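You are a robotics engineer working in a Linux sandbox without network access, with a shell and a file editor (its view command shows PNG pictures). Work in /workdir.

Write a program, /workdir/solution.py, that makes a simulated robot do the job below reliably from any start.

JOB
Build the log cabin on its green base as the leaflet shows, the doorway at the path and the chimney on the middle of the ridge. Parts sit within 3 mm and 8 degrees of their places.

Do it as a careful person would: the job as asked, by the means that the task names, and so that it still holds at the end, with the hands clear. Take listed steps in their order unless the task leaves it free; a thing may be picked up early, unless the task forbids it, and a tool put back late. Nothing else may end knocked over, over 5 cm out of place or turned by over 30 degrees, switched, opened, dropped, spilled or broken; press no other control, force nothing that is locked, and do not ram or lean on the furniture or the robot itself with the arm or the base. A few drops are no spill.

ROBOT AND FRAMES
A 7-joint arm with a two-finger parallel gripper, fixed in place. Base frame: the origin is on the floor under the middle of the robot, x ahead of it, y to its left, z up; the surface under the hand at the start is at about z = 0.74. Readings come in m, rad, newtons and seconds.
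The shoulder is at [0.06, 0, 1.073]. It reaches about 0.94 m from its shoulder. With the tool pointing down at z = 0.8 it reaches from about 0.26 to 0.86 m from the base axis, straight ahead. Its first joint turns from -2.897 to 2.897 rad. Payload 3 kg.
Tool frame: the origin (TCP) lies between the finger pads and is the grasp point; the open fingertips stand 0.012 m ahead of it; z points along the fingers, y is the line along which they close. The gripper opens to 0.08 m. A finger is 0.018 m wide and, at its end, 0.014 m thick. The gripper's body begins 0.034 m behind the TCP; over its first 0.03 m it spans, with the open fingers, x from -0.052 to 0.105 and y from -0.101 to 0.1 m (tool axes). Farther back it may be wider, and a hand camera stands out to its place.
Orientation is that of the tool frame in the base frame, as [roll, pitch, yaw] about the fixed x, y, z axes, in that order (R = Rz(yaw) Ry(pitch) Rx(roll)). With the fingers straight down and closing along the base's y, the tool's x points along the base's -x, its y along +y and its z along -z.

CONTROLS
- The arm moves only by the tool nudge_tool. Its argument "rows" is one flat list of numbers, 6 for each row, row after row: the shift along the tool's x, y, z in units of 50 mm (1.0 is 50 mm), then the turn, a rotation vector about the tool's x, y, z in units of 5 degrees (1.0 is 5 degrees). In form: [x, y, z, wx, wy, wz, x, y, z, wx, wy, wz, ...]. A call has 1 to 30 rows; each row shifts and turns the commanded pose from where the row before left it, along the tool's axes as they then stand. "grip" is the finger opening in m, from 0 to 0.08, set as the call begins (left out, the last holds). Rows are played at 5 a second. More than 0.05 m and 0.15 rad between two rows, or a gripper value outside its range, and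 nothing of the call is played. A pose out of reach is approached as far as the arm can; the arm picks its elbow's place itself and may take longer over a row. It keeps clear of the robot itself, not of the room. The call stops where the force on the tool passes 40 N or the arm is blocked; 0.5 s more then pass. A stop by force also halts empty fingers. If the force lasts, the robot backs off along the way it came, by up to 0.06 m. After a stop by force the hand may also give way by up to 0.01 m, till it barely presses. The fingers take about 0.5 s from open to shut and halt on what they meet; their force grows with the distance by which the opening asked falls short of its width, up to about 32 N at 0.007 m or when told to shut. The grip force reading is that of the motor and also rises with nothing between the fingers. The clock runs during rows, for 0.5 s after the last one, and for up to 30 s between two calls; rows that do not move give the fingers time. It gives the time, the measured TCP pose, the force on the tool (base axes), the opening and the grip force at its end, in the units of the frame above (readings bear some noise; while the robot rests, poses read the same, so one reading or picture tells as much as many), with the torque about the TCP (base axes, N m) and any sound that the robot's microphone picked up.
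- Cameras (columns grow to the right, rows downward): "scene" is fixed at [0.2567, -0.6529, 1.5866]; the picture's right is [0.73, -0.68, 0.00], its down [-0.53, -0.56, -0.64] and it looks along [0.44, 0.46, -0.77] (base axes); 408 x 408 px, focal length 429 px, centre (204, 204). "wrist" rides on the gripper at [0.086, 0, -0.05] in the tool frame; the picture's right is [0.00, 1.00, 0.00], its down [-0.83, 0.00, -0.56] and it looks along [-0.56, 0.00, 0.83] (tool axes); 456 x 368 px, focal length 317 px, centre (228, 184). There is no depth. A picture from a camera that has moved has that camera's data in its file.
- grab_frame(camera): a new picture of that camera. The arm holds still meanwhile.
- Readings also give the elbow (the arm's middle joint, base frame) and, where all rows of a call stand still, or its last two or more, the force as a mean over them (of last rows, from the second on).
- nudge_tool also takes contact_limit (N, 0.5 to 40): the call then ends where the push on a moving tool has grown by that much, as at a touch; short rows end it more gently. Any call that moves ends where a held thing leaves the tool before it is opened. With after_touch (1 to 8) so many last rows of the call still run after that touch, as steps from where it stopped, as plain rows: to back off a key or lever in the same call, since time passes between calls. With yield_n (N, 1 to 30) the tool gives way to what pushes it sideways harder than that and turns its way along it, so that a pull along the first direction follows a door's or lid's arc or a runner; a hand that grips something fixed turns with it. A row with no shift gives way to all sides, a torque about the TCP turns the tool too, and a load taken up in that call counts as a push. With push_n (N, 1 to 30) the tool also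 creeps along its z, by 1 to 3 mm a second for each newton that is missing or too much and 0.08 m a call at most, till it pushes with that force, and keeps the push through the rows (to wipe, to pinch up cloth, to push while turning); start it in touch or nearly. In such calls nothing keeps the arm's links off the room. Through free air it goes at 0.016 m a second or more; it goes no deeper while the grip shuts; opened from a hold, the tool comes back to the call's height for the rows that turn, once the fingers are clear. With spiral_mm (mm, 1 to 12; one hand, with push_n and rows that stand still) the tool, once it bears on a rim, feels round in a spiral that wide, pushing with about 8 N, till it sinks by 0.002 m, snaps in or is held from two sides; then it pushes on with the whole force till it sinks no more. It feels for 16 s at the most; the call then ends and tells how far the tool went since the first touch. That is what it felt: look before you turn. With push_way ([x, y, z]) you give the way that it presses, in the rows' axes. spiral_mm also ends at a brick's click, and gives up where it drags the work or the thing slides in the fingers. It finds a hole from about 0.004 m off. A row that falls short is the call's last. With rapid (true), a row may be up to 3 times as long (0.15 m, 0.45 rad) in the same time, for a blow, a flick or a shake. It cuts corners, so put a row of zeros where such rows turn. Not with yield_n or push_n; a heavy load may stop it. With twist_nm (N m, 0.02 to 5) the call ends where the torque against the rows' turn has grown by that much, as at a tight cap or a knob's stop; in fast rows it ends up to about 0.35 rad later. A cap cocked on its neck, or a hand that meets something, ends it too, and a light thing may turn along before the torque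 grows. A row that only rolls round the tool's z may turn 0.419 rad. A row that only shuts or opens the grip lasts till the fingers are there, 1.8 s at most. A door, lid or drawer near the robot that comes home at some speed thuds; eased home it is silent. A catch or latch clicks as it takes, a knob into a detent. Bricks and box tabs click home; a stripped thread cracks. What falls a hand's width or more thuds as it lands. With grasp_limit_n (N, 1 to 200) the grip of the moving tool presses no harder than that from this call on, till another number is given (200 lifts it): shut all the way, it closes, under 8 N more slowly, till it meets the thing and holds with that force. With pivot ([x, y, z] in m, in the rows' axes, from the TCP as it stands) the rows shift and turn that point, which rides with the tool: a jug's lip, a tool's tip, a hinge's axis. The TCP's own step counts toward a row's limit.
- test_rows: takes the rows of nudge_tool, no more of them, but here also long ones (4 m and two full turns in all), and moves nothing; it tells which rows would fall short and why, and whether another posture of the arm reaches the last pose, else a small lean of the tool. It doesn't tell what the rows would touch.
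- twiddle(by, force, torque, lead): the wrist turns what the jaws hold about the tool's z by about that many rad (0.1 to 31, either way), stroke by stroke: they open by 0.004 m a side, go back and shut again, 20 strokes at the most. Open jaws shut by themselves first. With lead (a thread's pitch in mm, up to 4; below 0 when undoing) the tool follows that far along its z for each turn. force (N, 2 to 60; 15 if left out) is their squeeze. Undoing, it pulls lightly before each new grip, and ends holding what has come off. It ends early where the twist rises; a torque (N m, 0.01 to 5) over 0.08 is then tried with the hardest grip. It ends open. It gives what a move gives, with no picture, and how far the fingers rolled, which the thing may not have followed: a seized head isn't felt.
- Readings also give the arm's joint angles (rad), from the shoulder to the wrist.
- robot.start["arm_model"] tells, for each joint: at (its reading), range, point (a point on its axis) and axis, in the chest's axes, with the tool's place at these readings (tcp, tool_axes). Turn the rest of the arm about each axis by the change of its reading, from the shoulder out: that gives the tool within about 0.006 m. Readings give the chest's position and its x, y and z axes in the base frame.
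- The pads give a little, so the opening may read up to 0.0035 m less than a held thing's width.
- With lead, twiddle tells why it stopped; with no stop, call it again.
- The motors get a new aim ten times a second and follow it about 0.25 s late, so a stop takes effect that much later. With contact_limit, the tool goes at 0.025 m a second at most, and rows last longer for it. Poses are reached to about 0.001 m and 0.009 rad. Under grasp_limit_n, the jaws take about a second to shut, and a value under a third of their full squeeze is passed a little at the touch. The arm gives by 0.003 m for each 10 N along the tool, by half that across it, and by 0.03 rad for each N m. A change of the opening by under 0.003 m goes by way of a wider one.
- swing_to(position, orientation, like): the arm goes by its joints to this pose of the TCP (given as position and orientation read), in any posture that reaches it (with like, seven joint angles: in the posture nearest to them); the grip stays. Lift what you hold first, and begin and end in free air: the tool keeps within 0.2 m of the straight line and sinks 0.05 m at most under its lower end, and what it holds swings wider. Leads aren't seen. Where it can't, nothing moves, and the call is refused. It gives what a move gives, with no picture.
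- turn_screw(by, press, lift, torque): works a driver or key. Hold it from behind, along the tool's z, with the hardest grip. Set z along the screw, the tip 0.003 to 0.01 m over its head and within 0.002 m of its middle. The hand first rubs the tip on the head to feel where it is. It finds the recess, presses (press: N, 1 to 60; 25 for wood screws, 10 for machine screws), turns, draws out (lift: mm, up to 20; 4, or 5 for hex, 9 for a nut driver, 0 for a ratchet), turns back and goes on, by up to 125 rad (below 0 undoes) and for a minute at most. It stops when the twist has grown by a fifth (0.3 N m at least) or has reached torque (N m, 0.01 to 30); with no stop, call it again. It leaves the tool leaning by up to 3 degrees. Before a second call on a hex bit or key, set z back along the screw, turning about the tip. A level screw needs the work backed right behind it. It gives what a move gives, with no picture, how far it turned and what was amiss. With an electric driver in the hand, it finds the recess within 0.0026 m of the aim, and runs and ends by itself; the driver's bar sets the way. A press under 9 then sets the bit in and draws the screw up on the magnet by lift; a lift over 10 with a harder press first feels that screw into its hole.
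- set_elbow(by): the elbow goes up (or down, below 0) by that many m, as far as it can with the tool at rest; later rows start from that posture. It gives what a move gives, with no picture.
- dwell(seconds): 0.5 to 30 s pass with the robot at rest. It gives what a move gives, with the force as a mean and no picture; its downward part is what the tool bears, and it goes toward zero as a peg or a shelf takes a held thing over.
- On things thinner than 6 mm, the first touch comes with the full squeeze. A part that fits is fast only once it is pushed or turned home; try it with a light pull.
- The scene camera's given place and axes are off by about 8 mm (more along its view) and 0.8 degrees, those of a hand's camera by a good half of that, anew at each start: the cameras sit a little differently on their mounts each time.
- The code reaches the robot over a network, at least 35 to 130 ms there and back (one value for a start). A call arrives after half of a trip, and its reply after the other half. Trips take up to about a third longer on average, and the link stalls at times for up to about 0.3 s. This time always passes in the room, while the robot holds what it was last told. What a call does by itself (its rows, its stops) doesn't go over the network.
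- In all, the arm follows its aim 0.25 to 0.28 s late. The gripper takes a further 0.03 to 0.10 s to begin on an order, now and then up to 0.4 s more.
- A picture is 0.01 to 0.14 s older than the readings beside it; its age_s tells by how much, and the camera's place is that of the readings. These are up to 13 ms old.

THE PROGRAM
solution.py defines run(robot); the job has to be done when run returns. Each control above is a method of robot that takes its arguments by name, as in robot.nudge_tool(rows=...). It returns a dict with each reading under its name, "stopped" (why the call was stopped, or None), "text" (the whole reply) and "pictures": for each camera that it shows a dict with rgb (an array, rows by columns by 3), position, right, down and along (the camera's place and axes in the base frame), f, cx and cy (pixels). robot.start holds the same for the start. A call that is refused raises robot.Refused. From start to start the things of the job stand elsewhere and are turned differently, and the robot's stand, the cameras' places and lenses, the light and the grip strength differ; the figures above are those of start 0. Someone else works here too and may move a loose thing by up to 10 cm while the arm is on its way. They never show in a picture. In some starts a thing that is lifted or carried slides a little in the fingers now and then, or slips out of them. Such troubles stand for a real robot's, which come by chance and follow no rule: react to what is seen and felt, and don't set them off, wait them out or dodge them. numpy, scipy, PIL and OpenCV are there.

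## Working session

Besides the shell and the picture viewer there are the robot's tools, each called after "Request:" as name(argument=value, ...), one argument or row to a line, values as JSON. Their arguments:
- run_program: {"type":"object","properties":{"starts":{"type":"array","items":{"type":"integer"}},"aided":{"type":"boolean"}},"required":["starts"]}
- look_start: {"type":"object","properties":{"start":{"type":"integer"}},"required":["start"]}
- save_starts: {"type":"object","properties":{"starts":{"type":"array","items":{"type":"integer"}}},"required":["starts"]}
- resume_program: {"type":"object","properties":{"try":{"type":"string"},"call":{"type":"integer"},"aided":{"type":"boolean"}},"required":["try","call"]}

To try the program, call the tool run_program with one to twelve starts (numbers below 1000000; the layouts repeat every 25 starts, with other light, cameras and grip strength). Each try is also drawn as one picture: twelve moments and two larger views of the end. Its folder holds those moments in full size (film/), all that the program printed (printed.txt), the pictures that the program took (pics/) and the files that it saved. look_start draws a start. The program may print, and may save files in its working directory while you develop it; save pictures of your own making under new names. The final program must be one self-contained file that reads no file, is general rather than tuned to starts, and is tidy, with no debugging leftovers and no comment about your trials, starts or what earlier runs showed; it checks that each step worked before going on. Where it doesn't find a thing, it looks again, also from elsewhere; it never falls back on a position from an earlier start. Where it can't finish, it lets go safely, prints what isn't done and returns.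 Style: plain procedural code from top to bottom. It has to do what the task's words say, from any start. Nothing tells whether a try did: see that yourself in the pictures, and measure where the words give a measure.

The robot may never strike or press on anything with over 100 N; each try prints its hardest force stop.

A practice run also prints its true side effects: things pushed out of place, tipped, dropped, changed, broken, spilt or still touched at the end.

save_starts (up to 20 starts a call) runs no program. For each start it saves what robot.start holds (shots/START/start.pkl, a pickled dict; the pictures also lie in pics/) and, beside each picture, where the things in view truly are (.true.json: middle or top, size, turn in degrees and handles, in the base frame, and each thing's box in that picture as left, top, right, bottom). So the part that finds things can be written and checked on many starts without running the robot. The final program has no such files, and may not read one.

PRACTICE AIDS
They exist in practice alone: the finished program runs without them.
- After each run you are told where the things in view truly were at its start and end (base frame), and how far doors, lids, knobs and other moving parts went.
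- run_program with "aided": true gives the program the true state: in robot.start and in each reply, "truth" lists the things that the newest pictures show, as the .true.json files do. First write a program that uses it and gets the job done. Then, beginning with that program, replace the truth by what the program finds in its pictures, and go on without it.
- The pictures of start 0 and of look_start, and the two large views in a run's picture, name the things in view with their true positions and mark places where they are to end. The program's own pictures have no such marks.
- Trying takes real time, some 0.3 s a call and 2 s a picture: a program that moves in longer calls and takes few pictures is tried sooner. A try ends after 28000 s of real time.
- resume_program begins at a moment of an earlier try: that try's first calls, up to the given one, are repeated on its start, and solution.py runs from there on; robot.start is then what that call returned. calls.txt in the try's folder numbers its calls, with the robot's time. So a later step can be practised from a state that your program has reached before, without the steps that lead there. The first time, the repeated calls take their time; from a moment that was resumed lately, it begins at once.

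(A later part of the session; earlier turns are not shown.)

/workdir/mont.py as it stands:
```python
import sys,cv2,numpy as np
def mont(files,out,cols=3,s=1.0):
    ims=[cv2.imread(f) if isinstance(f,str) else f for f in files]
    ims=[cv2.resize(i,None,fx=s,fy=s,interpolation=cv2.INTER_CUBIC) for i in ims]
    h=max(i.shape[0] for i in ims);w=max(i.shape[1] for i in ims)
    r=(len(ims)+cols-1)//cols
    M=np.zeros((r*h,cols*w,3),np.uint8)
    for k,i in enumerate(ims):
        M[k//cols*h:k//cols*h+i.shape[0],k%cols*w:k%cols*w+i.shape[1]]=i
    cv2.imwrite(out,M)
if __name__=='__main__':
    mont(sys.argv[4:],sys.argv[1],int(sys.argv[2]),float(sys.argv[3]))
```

View /workdir/tmp/a.png

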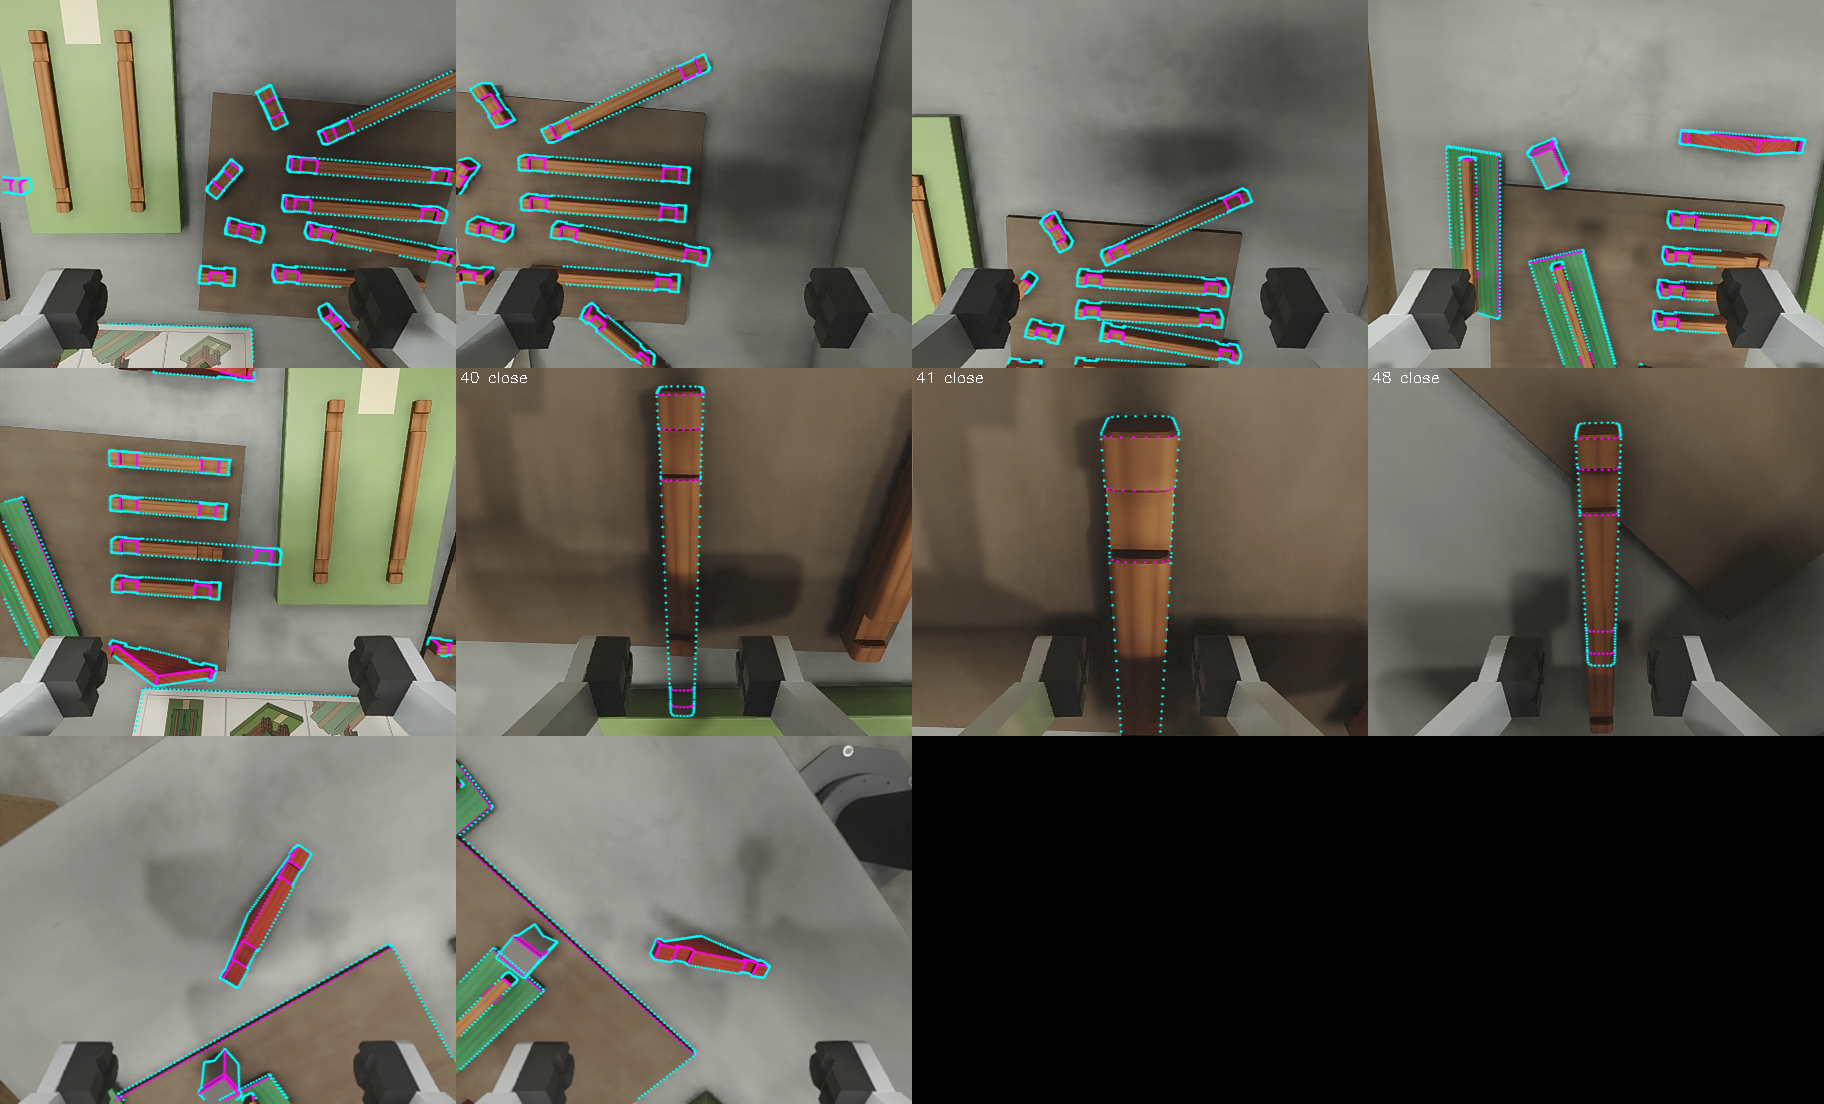

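```bash
cd /workdir && ls && wc -l src/*.py && cat build.sh && cat off.py
```

```text
build.sh
col.py
core.py
dv.py
ed.py
ends.py
ev.sh
fake.py
g1.py
g2.py
g3.py
g4.py
geo.py
lg.sh
lib0.py
lint.py
mont.py
off.py
pics
res.sh
runs
shots
solution.py
src
start0
sv.py
td.sh
tmp
x_collect.py
x_dbg.py
x_drop.py
x_probe.py
x_res.py
  271 src/10_kit.py
  251 src/20_arm.py
  285 src/30_see.py
   83 src/40_base.py
  224 src/50_find.py
   77 src/55_survey.py
  325 src/60_plan.py
  269 src/70_move.py
  170 src/80_run.py
 1955 total
#!/bin/bash
# build.sh [extra files...]: joins src/[0-9]*.py (+ extras) into solution.py; without extras the log()/debug() lines are left out
cd /workdir; python3 - "$@" <<'P'
import sys,glob,re
fs=sorted(glob.glob('src/[0-9]*.py'))
code='\n\n\n'.join(open(f).read().strip('\n') for f in fs)+'\n'
clean=re.sub(r'(?m)^ +(log|debug)\(.*\n','',code)
open('core.py','w').write(clean)
open('solution.py','w').write(code+''.join('\n\n'+open(f).read() for f in sys.argv[1:]) if sys.argv[1:] else clean)
P
import pickle,json,time,glob
from core import *
from mont import mont
np.set_printoptions(precision=2,suppress=True,linewidth=170)
U=np.repeat([MM,DEG],3)
class Rb: pass
def bright(rgb,g=0.65): return (255*(rgb[:,:,::-1]/255.)**g).astype(np.uint8)
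def fat(v,cast):
    v=dict(v);v['smooth']=cv2.GaussianBlur(v['rgb'].astype(np.float32),(0,0),0.6);v['maps']=colour_maps(v['rgb'],cast)
    v['light']=l=np.log(v['smooth'].mean(2)+15);v['slopes']=np.dstack([cv2.Sobel(l,-1,1,0),cv2.Sobel(l,-1,0,1)])/8;return v
def load(s,run='011'):
    d=pickle.load(open(f'runs/{run}_start{s}/data.pkl','rb'))
    r=Rb();r.start=d['start'];w=new_world(r);w['mount']=d['mount'];w['base']['pose']=d['base'];w['table']=d['base'][2,3]-.024
    return w,[fat(v,w['cast']) for v in d['cal']],[fat(v,w['cast']) for v in d['sur']]
def draw(v,things,s=2,hiders=()):
    im=cv2.resize(bright(v['rgb']),None,fx=s,fy=s,interpolation=cv2.INTER_CUBIC)
    for t in things:
        idx,px,n,rim=outline(t.get('shape') or SHAPES[t['kind']],t['pose'],v,hiders)
        for u,r in zip(px,rim): cv2.circle(im,tuple(np.round(((u+.5)*s-.5)*8).astype(int)),5,(255,255,0) if r else (255,0,255),-1,cv2.LINE_AA,3)
    return im
def truth(s):
    T={}
    for c in('scene','wrist'):
        for x in json.load(open(f'shots/{s%25}/pics/000_{c}.true.json'))['things']: T[tuple(x['centre'])]=x
    return list(T.values())
STARTS=[2,4,5,7,8,15,16,19,21,24]
def dbg(run):
    D=[]
    with open(f'/workdir/runs/{run}/dbg.pkl' if run!='fake' else '/workdir/tmp/fake/dbg.pkl','rb') as f:
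        while True:
            try: D.append(pickle.load(f))
            except EOFError: return D
def full(t): return dict({'doubted':False,**t},shape=t.get('shape') or SHAPES[t['kind']])
def show(d,s=1,label=''):
    im=draw(d['view'],[d['part']] if d['part'] and d['tag']!='end' else [],s);cv2.putText(im,f"{label} {d['tag']}",(3,14),0,.5,(255,255,255),1);return im
def world_of(D,i):
    d=D[i];return dict(room=d['workbench']@shift(y=.58),cast=d['cast'],mount=d['mount'],base=make_thing('base',d['base']),leaflet=make_thing('leaflet',d['leaflet']),built=[full(t) for t in d['built']],loose=[full(t) for t in d['loose']],boards=D[0]['boards'],shoulder=d['shoulder'],lens=d['lens'],table=d['table'],tool=None,aim=None,workbench=make_thing('workbench',d.get('workbench')),held=None,hold=d.get('hold'),failed=[],doubt=None,hunch=(0,None))
```

```bash
cd /workdir && cat src/10_kit.py src/50_find.py src/55_survey.py
```

```text
"""Builds the toy log cabin on its green base, in the order of the leaflet.

Parts are found by fitting their outlines to pictures of the hand camera.
Poses are 4 x 4 matrices. Shapes are given in mm, everything else in m and rad.
"""
from itertools import compress, product

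import cv2
import numpy as np
from scipy.ndimage import distance_transform_edt
from scipy.optimize import linprog
from scipy.sparse.csgraph import dijkstra
from scipy.spatial import KDTree
from scipy.spatial.transform import Rotation

MM = 0.001
DEG = np.pi / 180


# ---------------------------------------------------------------- geometry

def shift(x=0.0, y=0.0, z=0.0):
    pose = np.eye(4)
    pose[:3, 3] = x, y, z
    return pose


def turn(x=0.0, y=0.0, z=0.0):
    pose = np.eye(4)
    pose[:3, :3] = cv2.Rodrigues(np.array([x, y, z], float))[0]
    return pose


def inverse(pose):
    back = np.eye(4)
    back[:3, :3] = pose[:3, :3].T
    back[:3, 3] = -pose[:3, 3] @ pose[:3, :3]
    return back


def apply(pose, points):
    return np.asarray(points) @ pose[:3, :3].T + pose[:3, 3]


def stepped(pose, step):
    """The pose after a shift and a turn (six numbers) in its own axes."""
    return pose @ shift(*step[:3]) @ turn(*step[3:])


def step_between(first, second):
    relative = inverse(first) @ second
    return np.r_[relative[:3, 3], Rotation.from_matrix(relative[:3, :3]).as_rotvec()]


def gap_between(first, second):
    """Distance and angle between two poses."""
    step = step_between(first, second)
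    return np.linalg.norm(step[:3]), np.linalg.norm(step[3:])


def heading(vector):
    return np.arctan2(vector[1], vector[0])


def wrap(angle, middle=0.0):
    return (angle - middle + np.pi) % (2 * np.pi) - np.pi + middle


def ramp(value, low, high):
    return np.clip((value - low) / (high - low), 0, 1)


def grid(*axes):
    return np.stack(np.meshgrid(*axes, indexing="ij"), -1).reshape(-1, len(axes))


def prism(polygon, axis, low, high, colour=None):
    """A convex solid: a polygon drawn out along one axis."""
    polygon = np.array(polygon, float)
    if cv2.contourArea(polygon.astype(np.float32), True) < 0:
        polygon = polygon[::-1]
    sides = np.roll(polygon, -1, 0) - polygon
    normals = np.insert(np.c_[sides[:, 1], -sides[:, 0]], axis, 0, 1)
    normals /= np.linalg.norm(normals, axis=1)[:, None]
    near, far = (np.insert(polygon, axis, end, 1) * MM for end in (low, high))
    along = np.eye(3)[axis]
    edges = []
    for i in range(len(polygon)):
        edges += [(near[i], far[i], normals[i - 1], normals[i]),
                  (near[i - 1], near[i], normals[i - 1], -along),
                  (far[i - 1], far[i], normals[i - 1], along)]
    planes = np.vstack([np.c_[normals, (normals * near).sum(1)],
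                        np.r_[-along, -low * MM], np.r_[along, high * MM]])
    return {"planes": planes, "edges": np.array(edges), "corners": np.vstack([near, far]),
            "colour": colour}


def box(x0, x1, y0, y1, z0, z1, colour=None):
    return prism([(y0, z0), (y1, z0), (y1, z1), (y0, z1)], 0, min(x0, x1), max(x0, x1), colour)


def outside(solid, points):
    """How far points lie outside a solid (below zero: inside)."""
    return (points @ solid["planes"][:, :3].T - solid["planes"][:, 3]).max(1)


def first_hit(solids, eye, points):
    """Where the rays from the eye meet the solids; 1 is at the points themselves."""
    first = np.full(len(points), np.inf)
    for solid in solids:
        normals, offsets = solid["planes"][:, :3], solid["planes"][:, 3]
        slope = normals @ (points - eye).T + 1e-15
        meet = (offsets - normals @ eye)[:, None] / slope
        enter = np.where(slope < 0, meet, 0).max(0)
        leave = np.where(slope > 0, meet, np.inf).min(0)
        first = np.where(enter < leave, np.minimum(first, enter), first)
    return first


# ---------------------------------------------------------------- the kit

COURSE = 9.7        # rise from one layer of logs to the next
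HALF_LONG = 71      # from the cabin's middle to an end wall
HALF_WIDE = 40      # from the cabin's middle to a side wall
LAWN = 24           # height of the base
BOARD = 8.8         # height of the boards that the parts are laid out on
APEX = 42.6         # height of a gable
EAVE = 58.4         # from a gable's middle to the lip that holds the roof
RIDGE = 101.9       # from the lawn to where the undersides of the roof meet
SLOPE = 30.4 * DEG


def rounded(half, bottom, top, radius):
    """Cross-section of a log."""
    centres = [(half - radius, top - radius), (radius - half, top - radius),
               (radius - half, bottom + radius), (half - radius, bottom + radius)]
    return np.array([(y + radius * np.cos(a), z + radius * np.sin(a))
                     for k, (y, z) in enumerate(centres)
                     for a in (k + np.linspace(0, 1, 4)) * np.pi / 2])


def log_solids(half, notches, y=0, sill=False):
    section = rounded(7.2, -9.55, 9.55, 2.8)
    if sill:
        section = np.vstack([section[:8], [(-7.2, 0), (7.2, 0)]])
    cuts = [0.5 - half] + [x + side for x in notches for side in (-8.5, 8.5)] + [half - 0.5]
    thick = [prism(section + (y, 0), 0, a, b, "wood") for a, b in zip(cuts[::2], cuts[1::2])]
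    return thick + [box(a, b, y - 7.2, y + 7.2, 0 if sill else -4.5, 4.5, "wood")
                    for a, b in zip(cuts[1::2], cuts[2::2])]


def gable_solids():
    def top(x):
        return x, APEX - abs(x) * np.tan(SLOPE)

    wing = [[(31.8, 4.7), (48.4, 4.7), top(48.4), top(31.8)],
            [(48.4, 0), (EAVE, 0), top(EAVE), top(48.4)],
            [(EAVE, 0), (65.8, 0), (65.8, 9.5), (60.4, 12.6), top(EAVE)]]
    polygons = [[(-31.8, 0), (31.8, 0), top(31.8), top(0), top(-31.8)]]
    polygons += [np.array(polygon) * (side, 1) for polygon in wing for side in (-1, 1)]
    return [prism(np.array(polygon) - (0, APEX / 2), 1, -7.1, 7.1, "red") for polygon in polygons]


def make_shape(solids, hull, flips):
    """Solids with points along their edges, a coarser hull, and the half turns that keep them alike."""
    samples, colours = [], []
    for solid in solids:
        for start, end, normal_a, normal_b in solid["edges"]:
            length = np.linalg.norm(end - start)
            count = int(np.clip(round(length / (2 * MM)), 1, 8 + length / (6 * MM)))
            points = start + (end - start) * (np.arange(count)[:, None] + 0.5) / count
            for other in solids:
                if other is not solid:
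                    margin = 0.1 * MM if other["colour"] == solid["colour"] else -0.1 * MM
                    points = points[outside(other, points) > margin]
            samples += [(point, (end - start) / length, normal_a, normal_b) for point in points]
            colours += [solid["colour"]] * len(points)
    corners = np.vstack([solid["corners"] for solid in hull])
    return {"solids": solids, "hull": hull, "samples": np.array(samples),
            "colours": np.array(colours), "corners": corners,
            "radius": np.linalg.norm(corners, axis=1).max(),
            "alike": [np.eye(4)] + [turn(*np.pi * np.eye(3)[axis]) for axis in flips]}


def log_shape(half, notches):
    return make_shape(log_solids(half, notches), [box(-half, half, -7, 7, -9.5, 9.5)], (0, 1, 2))


# Each part has its origin in the middle, x along its length (the chimney: along its groove)
# and z up. The base has it on the lawn under the cabin's middle, with the path towards -x,
# the leaflet in the middle of its foot, with x pointing away from the reader, and the
# workbench that stands to the right of the table has it on the table's edge.
SHAPES = {
    "side log": log_shape(90, (-HALF_LONG, HALF_LONG)),
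    "end log": log_shape(59, (-HALF_WIDE, HALF_WIDE)),
    "door log": log_shape(21, (0,)),
    "gable": make_shape(
        gable_solids(),
        [prism([(-66, -21.3), (66, -21.3), (66, -10), (0, 21.3), (-66, -10)], 1, -7, 7)], (2,)),
    "roof panel": make_shape(
        [box(-101.7, 101.7, -32.3, 32.3, -5.5, -1.5, "green"),
         prism(rounded(6.4, -1.5, 11.6, 2.9), 0, -94.6, 94.6, "wood"),
         box(50, 61, -17.5, 17.5, -11.5, -5.5, "wood"),
         box(-61, -50, -17.5, 17.5, -11.5, -5.5, "wood")],
        [box(-102, 102, -32.5, 32.5, -5.5, -1.5), box(-95, 95, -6.5, 6.5, -1.5, 11.5),
         box(50, 61, -17.5, 17.5, -11.5, -5.5), box(-61, -50, -17.5, 17.5, -11.5, -5.5)], (2,)),
    "chimney": make_shape(
        [box(-13.4, 13.4, -15.1, 15.1, 16.7, 21.5, "grey")]
        + [prism([(0, -13.4), (y, -21.5), (y, 16.7), (0, 16.7)], 0, -11.9, 11.9, "grey")
           for y in (-13.9, 13.9)],
        [box(-13.5, 13.5, -15.2, 15.2, 16.7, 21.5), box(-12, 12, -14, 14, -21.5, 16.7)], (2,)),
    "base": make_shape(
        [box(-149, 119.2, -84.2, 84.2, -LAWN, 0, "lawn"), box(-148.5, -79, -17, 17, -1, 0.2, "path")]
        + log_solids(90, (-HALF_LONG, HALF_LONG), -HALF_WIDE, sill=True)
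        + log_solids(90, (-HALF_LONG, HALF_LONG), HALF_WIDE, sill=True),
        [box(-150, 120, -85, 85, -LAWN, 0), box(-90, 90, -47, -33, 0, 9.5),
         box(-90, 90, 33, 47, 0, 9.5)], ()),
    "leaflet": make_shape(
        [prism([(0, 0), (2, 0), (150, 259), (148, 260)], 1, -210, 210, "paper")],
        [prism([(0, 0), (190, 0), (152, 260), (148, 260)], 1, -210, 210)], ()),
    "site": make_shape([], [box(-92, 92, -62, 62, 0, 150)], ()),
    "workbench": make_shape([], [box(-900, 400, -600, -2, -20, 136), box(-900, 400, -600, -50, 0, 700)], ()),
}

# The ways in which a part may lie, the upright one first.
UPRIGHT, ON_SIDE, ON_END, OVERTURNED = np.eye(4), turn(x=np.pi / 2), turn(y=np.pi / 2), turn(x=np.pi)
LIES = {
    "side log": [UPRIGHT, ON_SIDE],
    "end log": [UPRIGHT, ON_SIDE],
    "door log": [UPRIGHT, ON_SIDE, ON_END],
    "gable": [turn(x=angle * DEG) for angle in (0, 35, -35, 60, -60, 90, -90)],
    "roof panel": [turn(x=angle * DEG) for angle in (0, 145, -145, 180)],
    "chimney": [UPRIGHT, OVERTURNED, turn(x=88 * DEG), turn(y=88 * DEG)],
}


def make_thing(kind, pose):
    return {"kind": kind, "shape": SHAPES[kind], "pose": pose, "doubted": False, "shifted": False}


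def others(things, ignore):
    return [thing for thing in things if thing is not ignore]


def hulls(things):
    return [(thing["shape"]["hull"], thing["pose"]) for thing in things]


def building_steps():
    """The leaflet's steps: each part with its pose on the base."""
    def across(x, y, z):
        return shift(x * MM, y * MM, z * MM) @ turn(z=np.pi / 2)

    steps = []
    for layer in (1, 3, 5):
        z = layer * COURSE
        if layer < 5:
            steps += [("door log", across(-HALF_LONG, y, z)) for y in (-HALF_WIDE, HALF_WIDE)]
        else:
            steps += [("end log", across(-HALF_LONG, 0, z))]
        steps += [("end log", across(HALF_LONG, 0, z))]
        steps += [("side log", shift(0, y * MM, (z + COURSE) * MM)) for y in (-HALF_WIDE, HALF_WIDE)]
    steps += [("gable", across(x, 0, 6 * COURSE + APEX / 2)) for x in (HALF_LONG, -HALF_LONG)]
    ridge = shift(z=RIDGE * MM)
    down_slope = EAVE / np.cos(SLOPE) - 32.3
    steps += [("roof panel", ridge @ turn(x=-side * SLOPE) @ shift(0, side * down_slope * MM, 5.5 * MM))
              for side in (1, -1)]
    return steps + [("chimney", ridge @ shift(z=(4 / np.cos(SLOPE) + 13.4) * MM))]


STEPS = building_steps()
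# ---------------------------------------------------------------- finding the loose parts

FAR_REACH = (14, 9, 6, 4, 2)    # how far (px) edges are sought in each round of a fit from a rough guess
CELL = 2 * MM
PLAN_X = np.arange(-280, 96) * CELL
PLAN_Y = np.arange(-330, 270) * CELL


def ground(world, points, things=()):
    """Height of the table, or of the highest board, lawn or other given thing, under each point."""
    heights = np.zeros(len(points))
    level = points * (1, 1, 0) + (0, 0, world["table"])
    far = 1000
    for solids, pose in [(SHAPES["base"]["hull"][:1], world["base"]["pose"])] + hulls(world["boards"] + list(things)):
        back = inverse(pose)
        hits = first_hit(solids, apply(back, (0, 0, world["table"] + far)), apply(back, level))
        heights = np.maximum(heights, far * (1 - hits))
    return world["table"] + heights


def make_plan(world, views, height, hiders=()):
    """A plan of the table at a height over the ground: its points, and where and how well each view shows them."""
    xs, ys = (axis[::2] + CELL / 2 for axis in (PLAN_X, PLAN_Y))
    points = apply(world["room"], grid(xs, ys, (0,)))
    points[:, 2] = ground(world, points) + height
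    hiders = hulls([world["leaflet"], world["base"]] + world["built"] + list(hiders))
    layers = []
    for view in views:
        rays = view["camera"][:3, 3] - points
        beyond = points - rays * min(height, 10 * MM) / rays[:, 2:]
        weight = in_sight(view, beyond, hiders) * (rays[:, 2] / np.linalg.norm(rays, axis=1)) ** 6
        layers.append(np.c_[project(view, points), weight].reshape(len(xs), -1, 3))
    return {"points": cv2.resize(points.reshape(len(xs), -1, 3), None, fx=2, fy=2), "layers": layers}


def plan_map(plan, images):
    """The images, one for each of the plan's views, merged into one seen from above."""
    total, weights = 0, 1e-4
    for image, layer in zip(images, plan["layers"]):
        layer = cv2.resize(layer, None, fx=2, fy=2)
        total, weights = total + pick_pixels(image, layer[..., :2]) * layer[..., 2], weights + layer[..., 2]
    return (total / weights).astype(np.float32)


def missing(world, kind):
    """How many parts of this kind are neither built in nor found."""
    known = sum(thing["kind"] == kind for thing in world["loose"] + world["built"])
    return sum(step == kind for step, _ in STEPS) - known


def find_workbench(world, views):
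    """Finds the line where the grey table ends on the right, and from that the table's middle."""
    grey = plan_map(make_plan(world, views, 0), [view["maps"]["grey"] for view in views])
    lines = grid(np.arange(-0.645, -0.5, MM), np.arange(-0.15, 0.15, 0.003))
    rows = np.nonzero((PLAN_X > -0.52) & (PLAN_X < -0.05))[0][::4]
    cells = np.dstack(np.broadcast_arrays((lines[:, :1] + lines[:, 1:] * PLAN_X[rows] - PLAN_Y[0]) / CELL, rows))
    y, yaw = lines[np.argmax((pick_pixels(grey, cells + (1.5, 0)) - pick_pixels(grey, cells - (1.5, 0))).sum(1))]
    edge = world["room"] @ shift(y=y) @ turn(z=yaw)
    world["workbench"]["pose"] = edge @ shift(step_between(edge, world["leaflet"]["pose"])[0])
    world["room"] = world["workbench"]["pose"] @ shift(y=HALF_TABLE)


def find_boards(world, views):
    plan = make_plan(world, views, BOARD * MM, [world["workbench"]])
    brown = plan_map(plan, [view["maps"]["board"] for view in views]) > 0.6
    brown = cv2.morphologyEx(brown.astype(np.uint8), cv2.MORPH_OPEN, np.ones((5, 5)))
    count, labels = cv2.connectedComponents(cv2.dilate(brown, np.ones((21, 21))))
    for label in range(1, count):
        points = plan["points"][(labels == label) & (brown > 0)]
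        (x, y), (length, width), angle = cv2.minAreaRect((points[:, :2] / MM).astype(np.float32))
        if min(length, width) > 150:
            slab = [box(-length / 2, length / 2, -width / 2, width / 2, -BOARD, 0, "board")]
            pose = shift(x * MM, y * MM, world["table"] + BOARD * MM) @ turn(z=angle * DEG)
            world["boards"].append({"kind": "board", "shape": make_shape(slab, slab, ()), "pose": pose})


def level_pose(world, shape, place, yaw, lie):
    """The shape in this lie, on the ground as high as it is at the place."""
    rise = ground(world, place[None])[0] - apply(lie, shape["corners"])[:, 2].min()
    return shift(*place[:2], rise) @ turn(z=yaw) @ lie


def resting(world, shape, pose, things=()):
    """The pose in which the shape comes to rest, tilted where it lies across an edge or on the things."""
    points = apply(pose, shape["samples"][:, 0])
    arms = points - pose[:3, 3]
    rise, about_x, about_y = linprog((1, 0, 0), np.c_[-np.ones(len(arms)), -arms[:, 1], arms[:, 0]],
                                     points[:, 2] - ground(world, points, things),
                                     bounds=[(-1, 1), (-0.3, 0.3), (-0.3, 0.3)]).x
    return shift(*pose[:3, 3] + (0, 0, rise)) @ turn(about_x, about_y) @ shift(*-pose[:3, 3]) @ pose


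def neighbours(world, shape, place, ignore=None):
    """The base and the parts, as far as they lie near the shape at this place."""
    return [thing for thing in [world["base"]] + world["loose"] + world["built"] if thing is not ignore
            and np.linalg.norm((thing["pose"][:3, 3] - place)[:2]) < shape["radius"] + thing["shape"]["radius"] + 0.05]


def footprint(shape, turning):
    """A pattern that answers to the shape, seen from above, with a free margin round it."""
    half = int(shape["radius"] / CELL) + 6
    inside = np.zeros((2 * half + 1, 2 * half + 1), np.uint8)
    corners = cv2.convexHull(np.round(8 * (apply(turning, shape["corners"])[:, 1::-1] / CELL + half)).astype(np.int32))
    cv2.fillConvexPoly(inside, corners, 1, shift=3)
    near, far = (cv2.dilate(inside, cv2.getStructuringElement(cv2.MORPH_ELLIPSE, (k, k))) for k in (3, 11))
    return (inside / inside.sum() - 0.6 * (far - near) / (far - near).sum()).astype(np.float32)


def candidates(world, plan, image, shape):
    """Places and yaws where the plan's image looks like the shape, the best first."""
    best, yaws = np.zeros((2, *image.shape), np.float32)
    for yaw in np.arange(0, np.pi, 5 * MM / shape["radius"]):
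        answer = cv2.filter2D(image, -1, footprint(shape, turn(z=yaw)), borderType=cv2.BORDER_CONSTANT)
        yaws[answer > best] = yaw + heading(world["room"][:3, 0])
        best = np.maximum(best, answer)
    peaks = (best == cv2.dilate(best, np.ones((7, 7)))) & (best > 0.25)
    order = np.argsort(-best[peaks])
    return zip(plan["points"][peaks][order], yaws[peaks][order])


def buried(shape, pose, things):
    """The share of the shape's edges that lie inside the things."""
    points, _, normals_a, normals_b = shape["samples"][::2].transpose(1, 0, 2)
    points = apply(pose, points - 2 * MM * (normals_a + normals_b))
    return sum(np.mean(outside(solid, apply(inverse(thing["pose"]), points)) < -MM)
               for thing in things for solid in thing["shape"]["solids"])


def best_fit(world, kind, guesses, views, reaches, ignore=None):
    """The score and the pose with which a part of this kind fits the views best, starting from each guess."""
    shape = SHAPES[kind]
    views = [view for view in views if in_sight(view, apply(guesses[0], shape["samples"][::9, 0])).mean() > 0.2]
    around = neighbours(world, shape, guesses[0][:3, 3], ignore)
    fits = [fit_closely(shape, guess, views, reaches, leeway(20, 20, 2.5, 2, 2, 15, inverse(guess)), hulls(around))
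            for k, guess in enumerate(guesses) if not any(np.allclose(guess, other, atol=MM) for other in guesses[:k])]
    return max(((score - 2 * buried(shape, pose, around), pose) for score, pose in fits), key=lambda entry: entry[0])


def note_part(world, kind, score, pose):
    """Adds a loose part if its fit is good enough. Tells whether it did."""
    seen = score > (0.72 if kind == "chimney" else 0.5)
    log("   seen" if seen else "   miss", kind, pose[:3, 3] / MM, round(score, 2), quiet=score < 0.4 or seen and score > 0.65 and not world["built"])
    if seen:
        world["loose"].append(make_thing(kind, pose))
    elif score > world["hunch"][0]:
        world["hunch"] = score, pose[:3, 3]
    return seen


def leaning_fit(world, kind, rough, yaw, views):
    """The best fit near the rough pose for a part that may lean on something at any angle."""
    shape, place = SHAPES[kind], rough[:3, 3]
    views = sorted(views, key=lambda view: np.linalg.norm(project(view, place[None]) - view["centre"]))[:3]
    lies = [turn(y=pitch * DEG) @ turn(x=roll * DEG) for pitch in (0, 15, -15, 30, -30, 50, -50)
            for roll in range(0, 180 if "log" in kind else 360, 30) if abs(pitch) * shape["radius"] < 3.5]
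    guesses = [rough] + [level_pose(world, shape, place, yaw, lie) for lie in lies]
    pose = best_fit(world, kind, guesses, views, FAR_REACH)[1]
    for _ in range(2):
        nearby = [shift(z=rise * MM) @ pose @ turn(*np.array(tilt) * DEG)
                  for rise in (0, 6, -6) for tilt in ((0, 0), (15, 0), (-15, 0), (0, 7), (0, -7))]
        nearby += [pose @ shift(share * shape["radius"]) for share in (0.15, -0.15, 0.3, -0.3)]
        score, pose = best_fit(world, kind, nearby, views, FAR_REACH[1:])
    return score, pose


def find_coloured(world, views, plan, kind):
    """Adds the missing parts of this kind that the views show."""
    shape, colour = SHAPES[kind], SHAPES[kind]["colours"][0]
    alike = hulls(world["loose"] + [part for part in world["built"] if part["shape"]["colours"][0] == colour])
    image = plan_map(plan, [view["maps"][colour] * unexplained(view, alike) for view in views])
    known, misses = len(world["loose"]), 0
    for place, yaw in candidates(world, plan, image, shape):
        if missing(world, kind) == 0 or misses > 5:
            break
        if all(outside(solid, apply(inverse(pose), place[None])) > 7 * MM
               for solids, pose in hulls(world["loose"][known:]) for solid in solids):
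            guesses = [level_pose(world, shape, place, yaw, lie) for lie in LIES[kind]]
            guesses += [resting(world, shape, guess, things)
                        for things in ([], neighbours(world, shape, place)) for guess in guesses]
            fits = [best_fit(world, kind, guesses + [shift(*place) @ turn(z=yaw)], views, FAR_REACH)]
            if 0.3 + 0.02 * misses < fits[0][0] < 0.65:
                fits.append(leaning_fit(world, kind, fits[0][1], yaw, views))
                log("   leaning", kind, round(fits[0][0], 2), round(fits[1][0], 2), fits[1][1][2, :3])
            misses += not note_part(world, kind, *max(fits, key=lambda entry: entry[0]))


def grey_edges(world, view):
    """Sharp edges of grey surfaces that belong to no known thing."""
    mask = unexplained(view, hulls(world["loose"] + world["built"] + [world["leaflet"]]))
    for thing in world["boards"] + [world["base"]]:
        off = unexplained(view, hulls([thing]))
        mask &= off | cv2.erode(1 - off, np.ones((17, 17)))
    fine = abs(cv2.GaussianBlur(view["light"], (0, 0), 0.8) - cv2.GaussianBlur(view["light"], (0, 0), 2.5))
    return ramp(fine, 0.015, 0.08) * cv2.erode(np.float32(view["maps"]["grey"]) * mask, np.ones((3, 3)))


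def chimney_fit(world, views, place, lies):
    """The chimney's best fit near the place, from the lies in which its outline runs along the most edges."""
    shape = SHAPES["chimney"]
    showing = [view for view in views if in_sight(view, place[None])[0]]
    steps = grid(np.arange(-24, 25, 1.5), np.arange(-24, 25, 1.5), (0,)) * MM
    found = [scan(shape, level_pose(world, shape, place, yaw * DEG, lie), showing, steps)
             for lie in lies for yaw in range(0, 180 if abs(lie[2, 2]) > 0.99 else 360, 12)]
    found.sort(key=lambda entry: -entry[0])
    guesses = [guess for _, pose in found[:5] for guess in (pose, resting(world, shape, pose))]
    return best_fit(world, "chimney", guesses, views, (4, 3, 2))


def find_chimney(world, views, plan):
    """Adds the chimney, which is as grey as the table, if the views show it."""
    image = plan_map(plan, [grey_edges(world, view) for view in views])
    image = cv2.GaussianBlur(image, (0, 0), 9)
    xx, xy, yy = (cv2.Sobel(image, -1, 2 - k, k) * 20 for k in range(3))
    spots = -(xx + yy) / 2 - np.hypot((xx - yy) / 2, xy)
    in_reach = np.linalg.norm(plan["points"] - world["shoulder"], axis=2) < FINGER_REACH
    in_reach &= abs(PLAN_Y) < HALF_TABLE - 0.02
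    rows, columns = np.nonzero((spots == cv2.dilate(spots, np.ones((15, 15)))) & (spots > 0.005) & in_reach)
    for k in np.argsort(-spots[rows, columns])[:6]:
        fits = [chimney_fit(world, views, plan["points"][rows[k], columns[k]], LIES["chimney"])]
        if 0.45 < fits[0][0] < 0.75:
            leaning = [turn(*axis * angle * DEG) for axis in np.eye(2) for angle in (18, 74, 102, 162)]
            fits.append(chimney_fit(dict(world, boards=[]), views, fits[0][1][:3, 3], leaning))
        if note_part(world, "chimney", *max(fits, key=lambda entry: entry[0])):
            return
def gone(world, part, views):
    """Whether the views show that the loose part is no longer where it was."""
    hiders = hulls(neighbours(world, part["shape"], part["pose"][:3, 3], part))
    points = apply(part["pose"], part["shape"]["samples"][::9, 0])
    showing = [view for view in views if in_sight(view, points, hiders).mean() > 0.7]
    if not showing:
        return False
    score, pose = best_fit(world, part["kind"], [part["pose"]], showing, (4, 2), part)
    log("   gone", part["kind"], part["pose"][:3, 3] / MM, round(score, 2), quiet=score > 0.4 and gap_between(part["pose"], pose)[0] < 3 * MM)
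    return score < 0.4 or gap_between(part["pose"], pose)[0] > 3 * MM


def find_parts(world, views):
    """Brings the loose parts up to date. Missing ones are sought on the table, at their last place and on the cabin."""
    world["hunch"] = 0, None
    lost = [part for part in world["loose"] if part["doubted"] or gone(world, part, views)]
    for part in lost:
        forget(world, part)
    lost += [make_thing(kind, world["base"]["pose"] @ place) for kind, place in STEPS[len(world["built"]):][:1]]
    for height in [10 * MM] + [place[2, 3] + 17 * MM for _, place in STEPS[:len(world["built"])][-1:]]:
        plan = make_plan(world, views, height, [world["workbench"]])
        for kind in ("roof panel", "gable", "side log", "end log", "door log"):
            if missing(world, kind):
                find_coloured(world, views, plan, kind)
        if missing(world, "chimney"):
            find_chimney(world, views, plan)
        for part in lost:
            if missing(world, part["kind"]):
                guesses = [part["pose"], shift(z=4.5 * MM) @ part["pose"]]
                note_part(world, part["kind"], *best_fit(world, part["kind"], guesses, views, (8, 5, 3, 2)))
        if all_found(world):
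            return


def forget(world, part):
    for pile in ("loose", "built"):
        world[pile] = others(world[pile], part)


def all_found(world):
    return not any(missing(world, kind) for kind in LIES)


def survey(world, yaw, distance):
    """Pictures of the whole table."""
    room = world["room"]
    places = ((-0.1, 0.14), (-0.1, 0.38), (-0.24, 0.28), (-0.4, 0.38), (-0.4, 0.14), (-0.4, -0.14),
              (-0.4, -0.42), (-0.24, -0.34), (-0.1, -0.42), (-0.1, -0.14))
    return [look(world, apply(room, (x, y, 0)), distance, heading(room[:3, 0]) + yaw, 14 * DEG) for x, y in places]


def look_around(world, place, distance):
    """Takes stock of the parts round the place, from more sides as long as any is missing."""
    place = np.r_[place[:2], world["table"]]
    views = []
    for yaw, farther in ((0, 1), (80, 1.07), (160, 1.2), (-70, 1.33)):
        views.append(look(world, place, distance * farther, heading(place) + yaw * DEG, 16 * DEG))
        debug(world, "search", views[-1])
        if len(views) > 1:
            find_parts(world, views)
            if all_found(world):
                return


def search_table(world, yaw, distance):
    """If parts are missing, looks over the whole table, and closely at what came nearest to being one."""
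    if not all_found(world):
        find_parts(world, survey(world, yaw * DEG, distance))
    if not all_found(world) and world["hunch"][0] > 0.42:
        look_around(world, world["hunch"][1], 0.2)


def search(world, place):
    """Takes stock of the parts round the place, and looks farther afield as long as any is missing."""
    look_around(world, place, 0.3)
    search_table(world, 70, 0.3)
    search_table(world, -20, 0.34)
```

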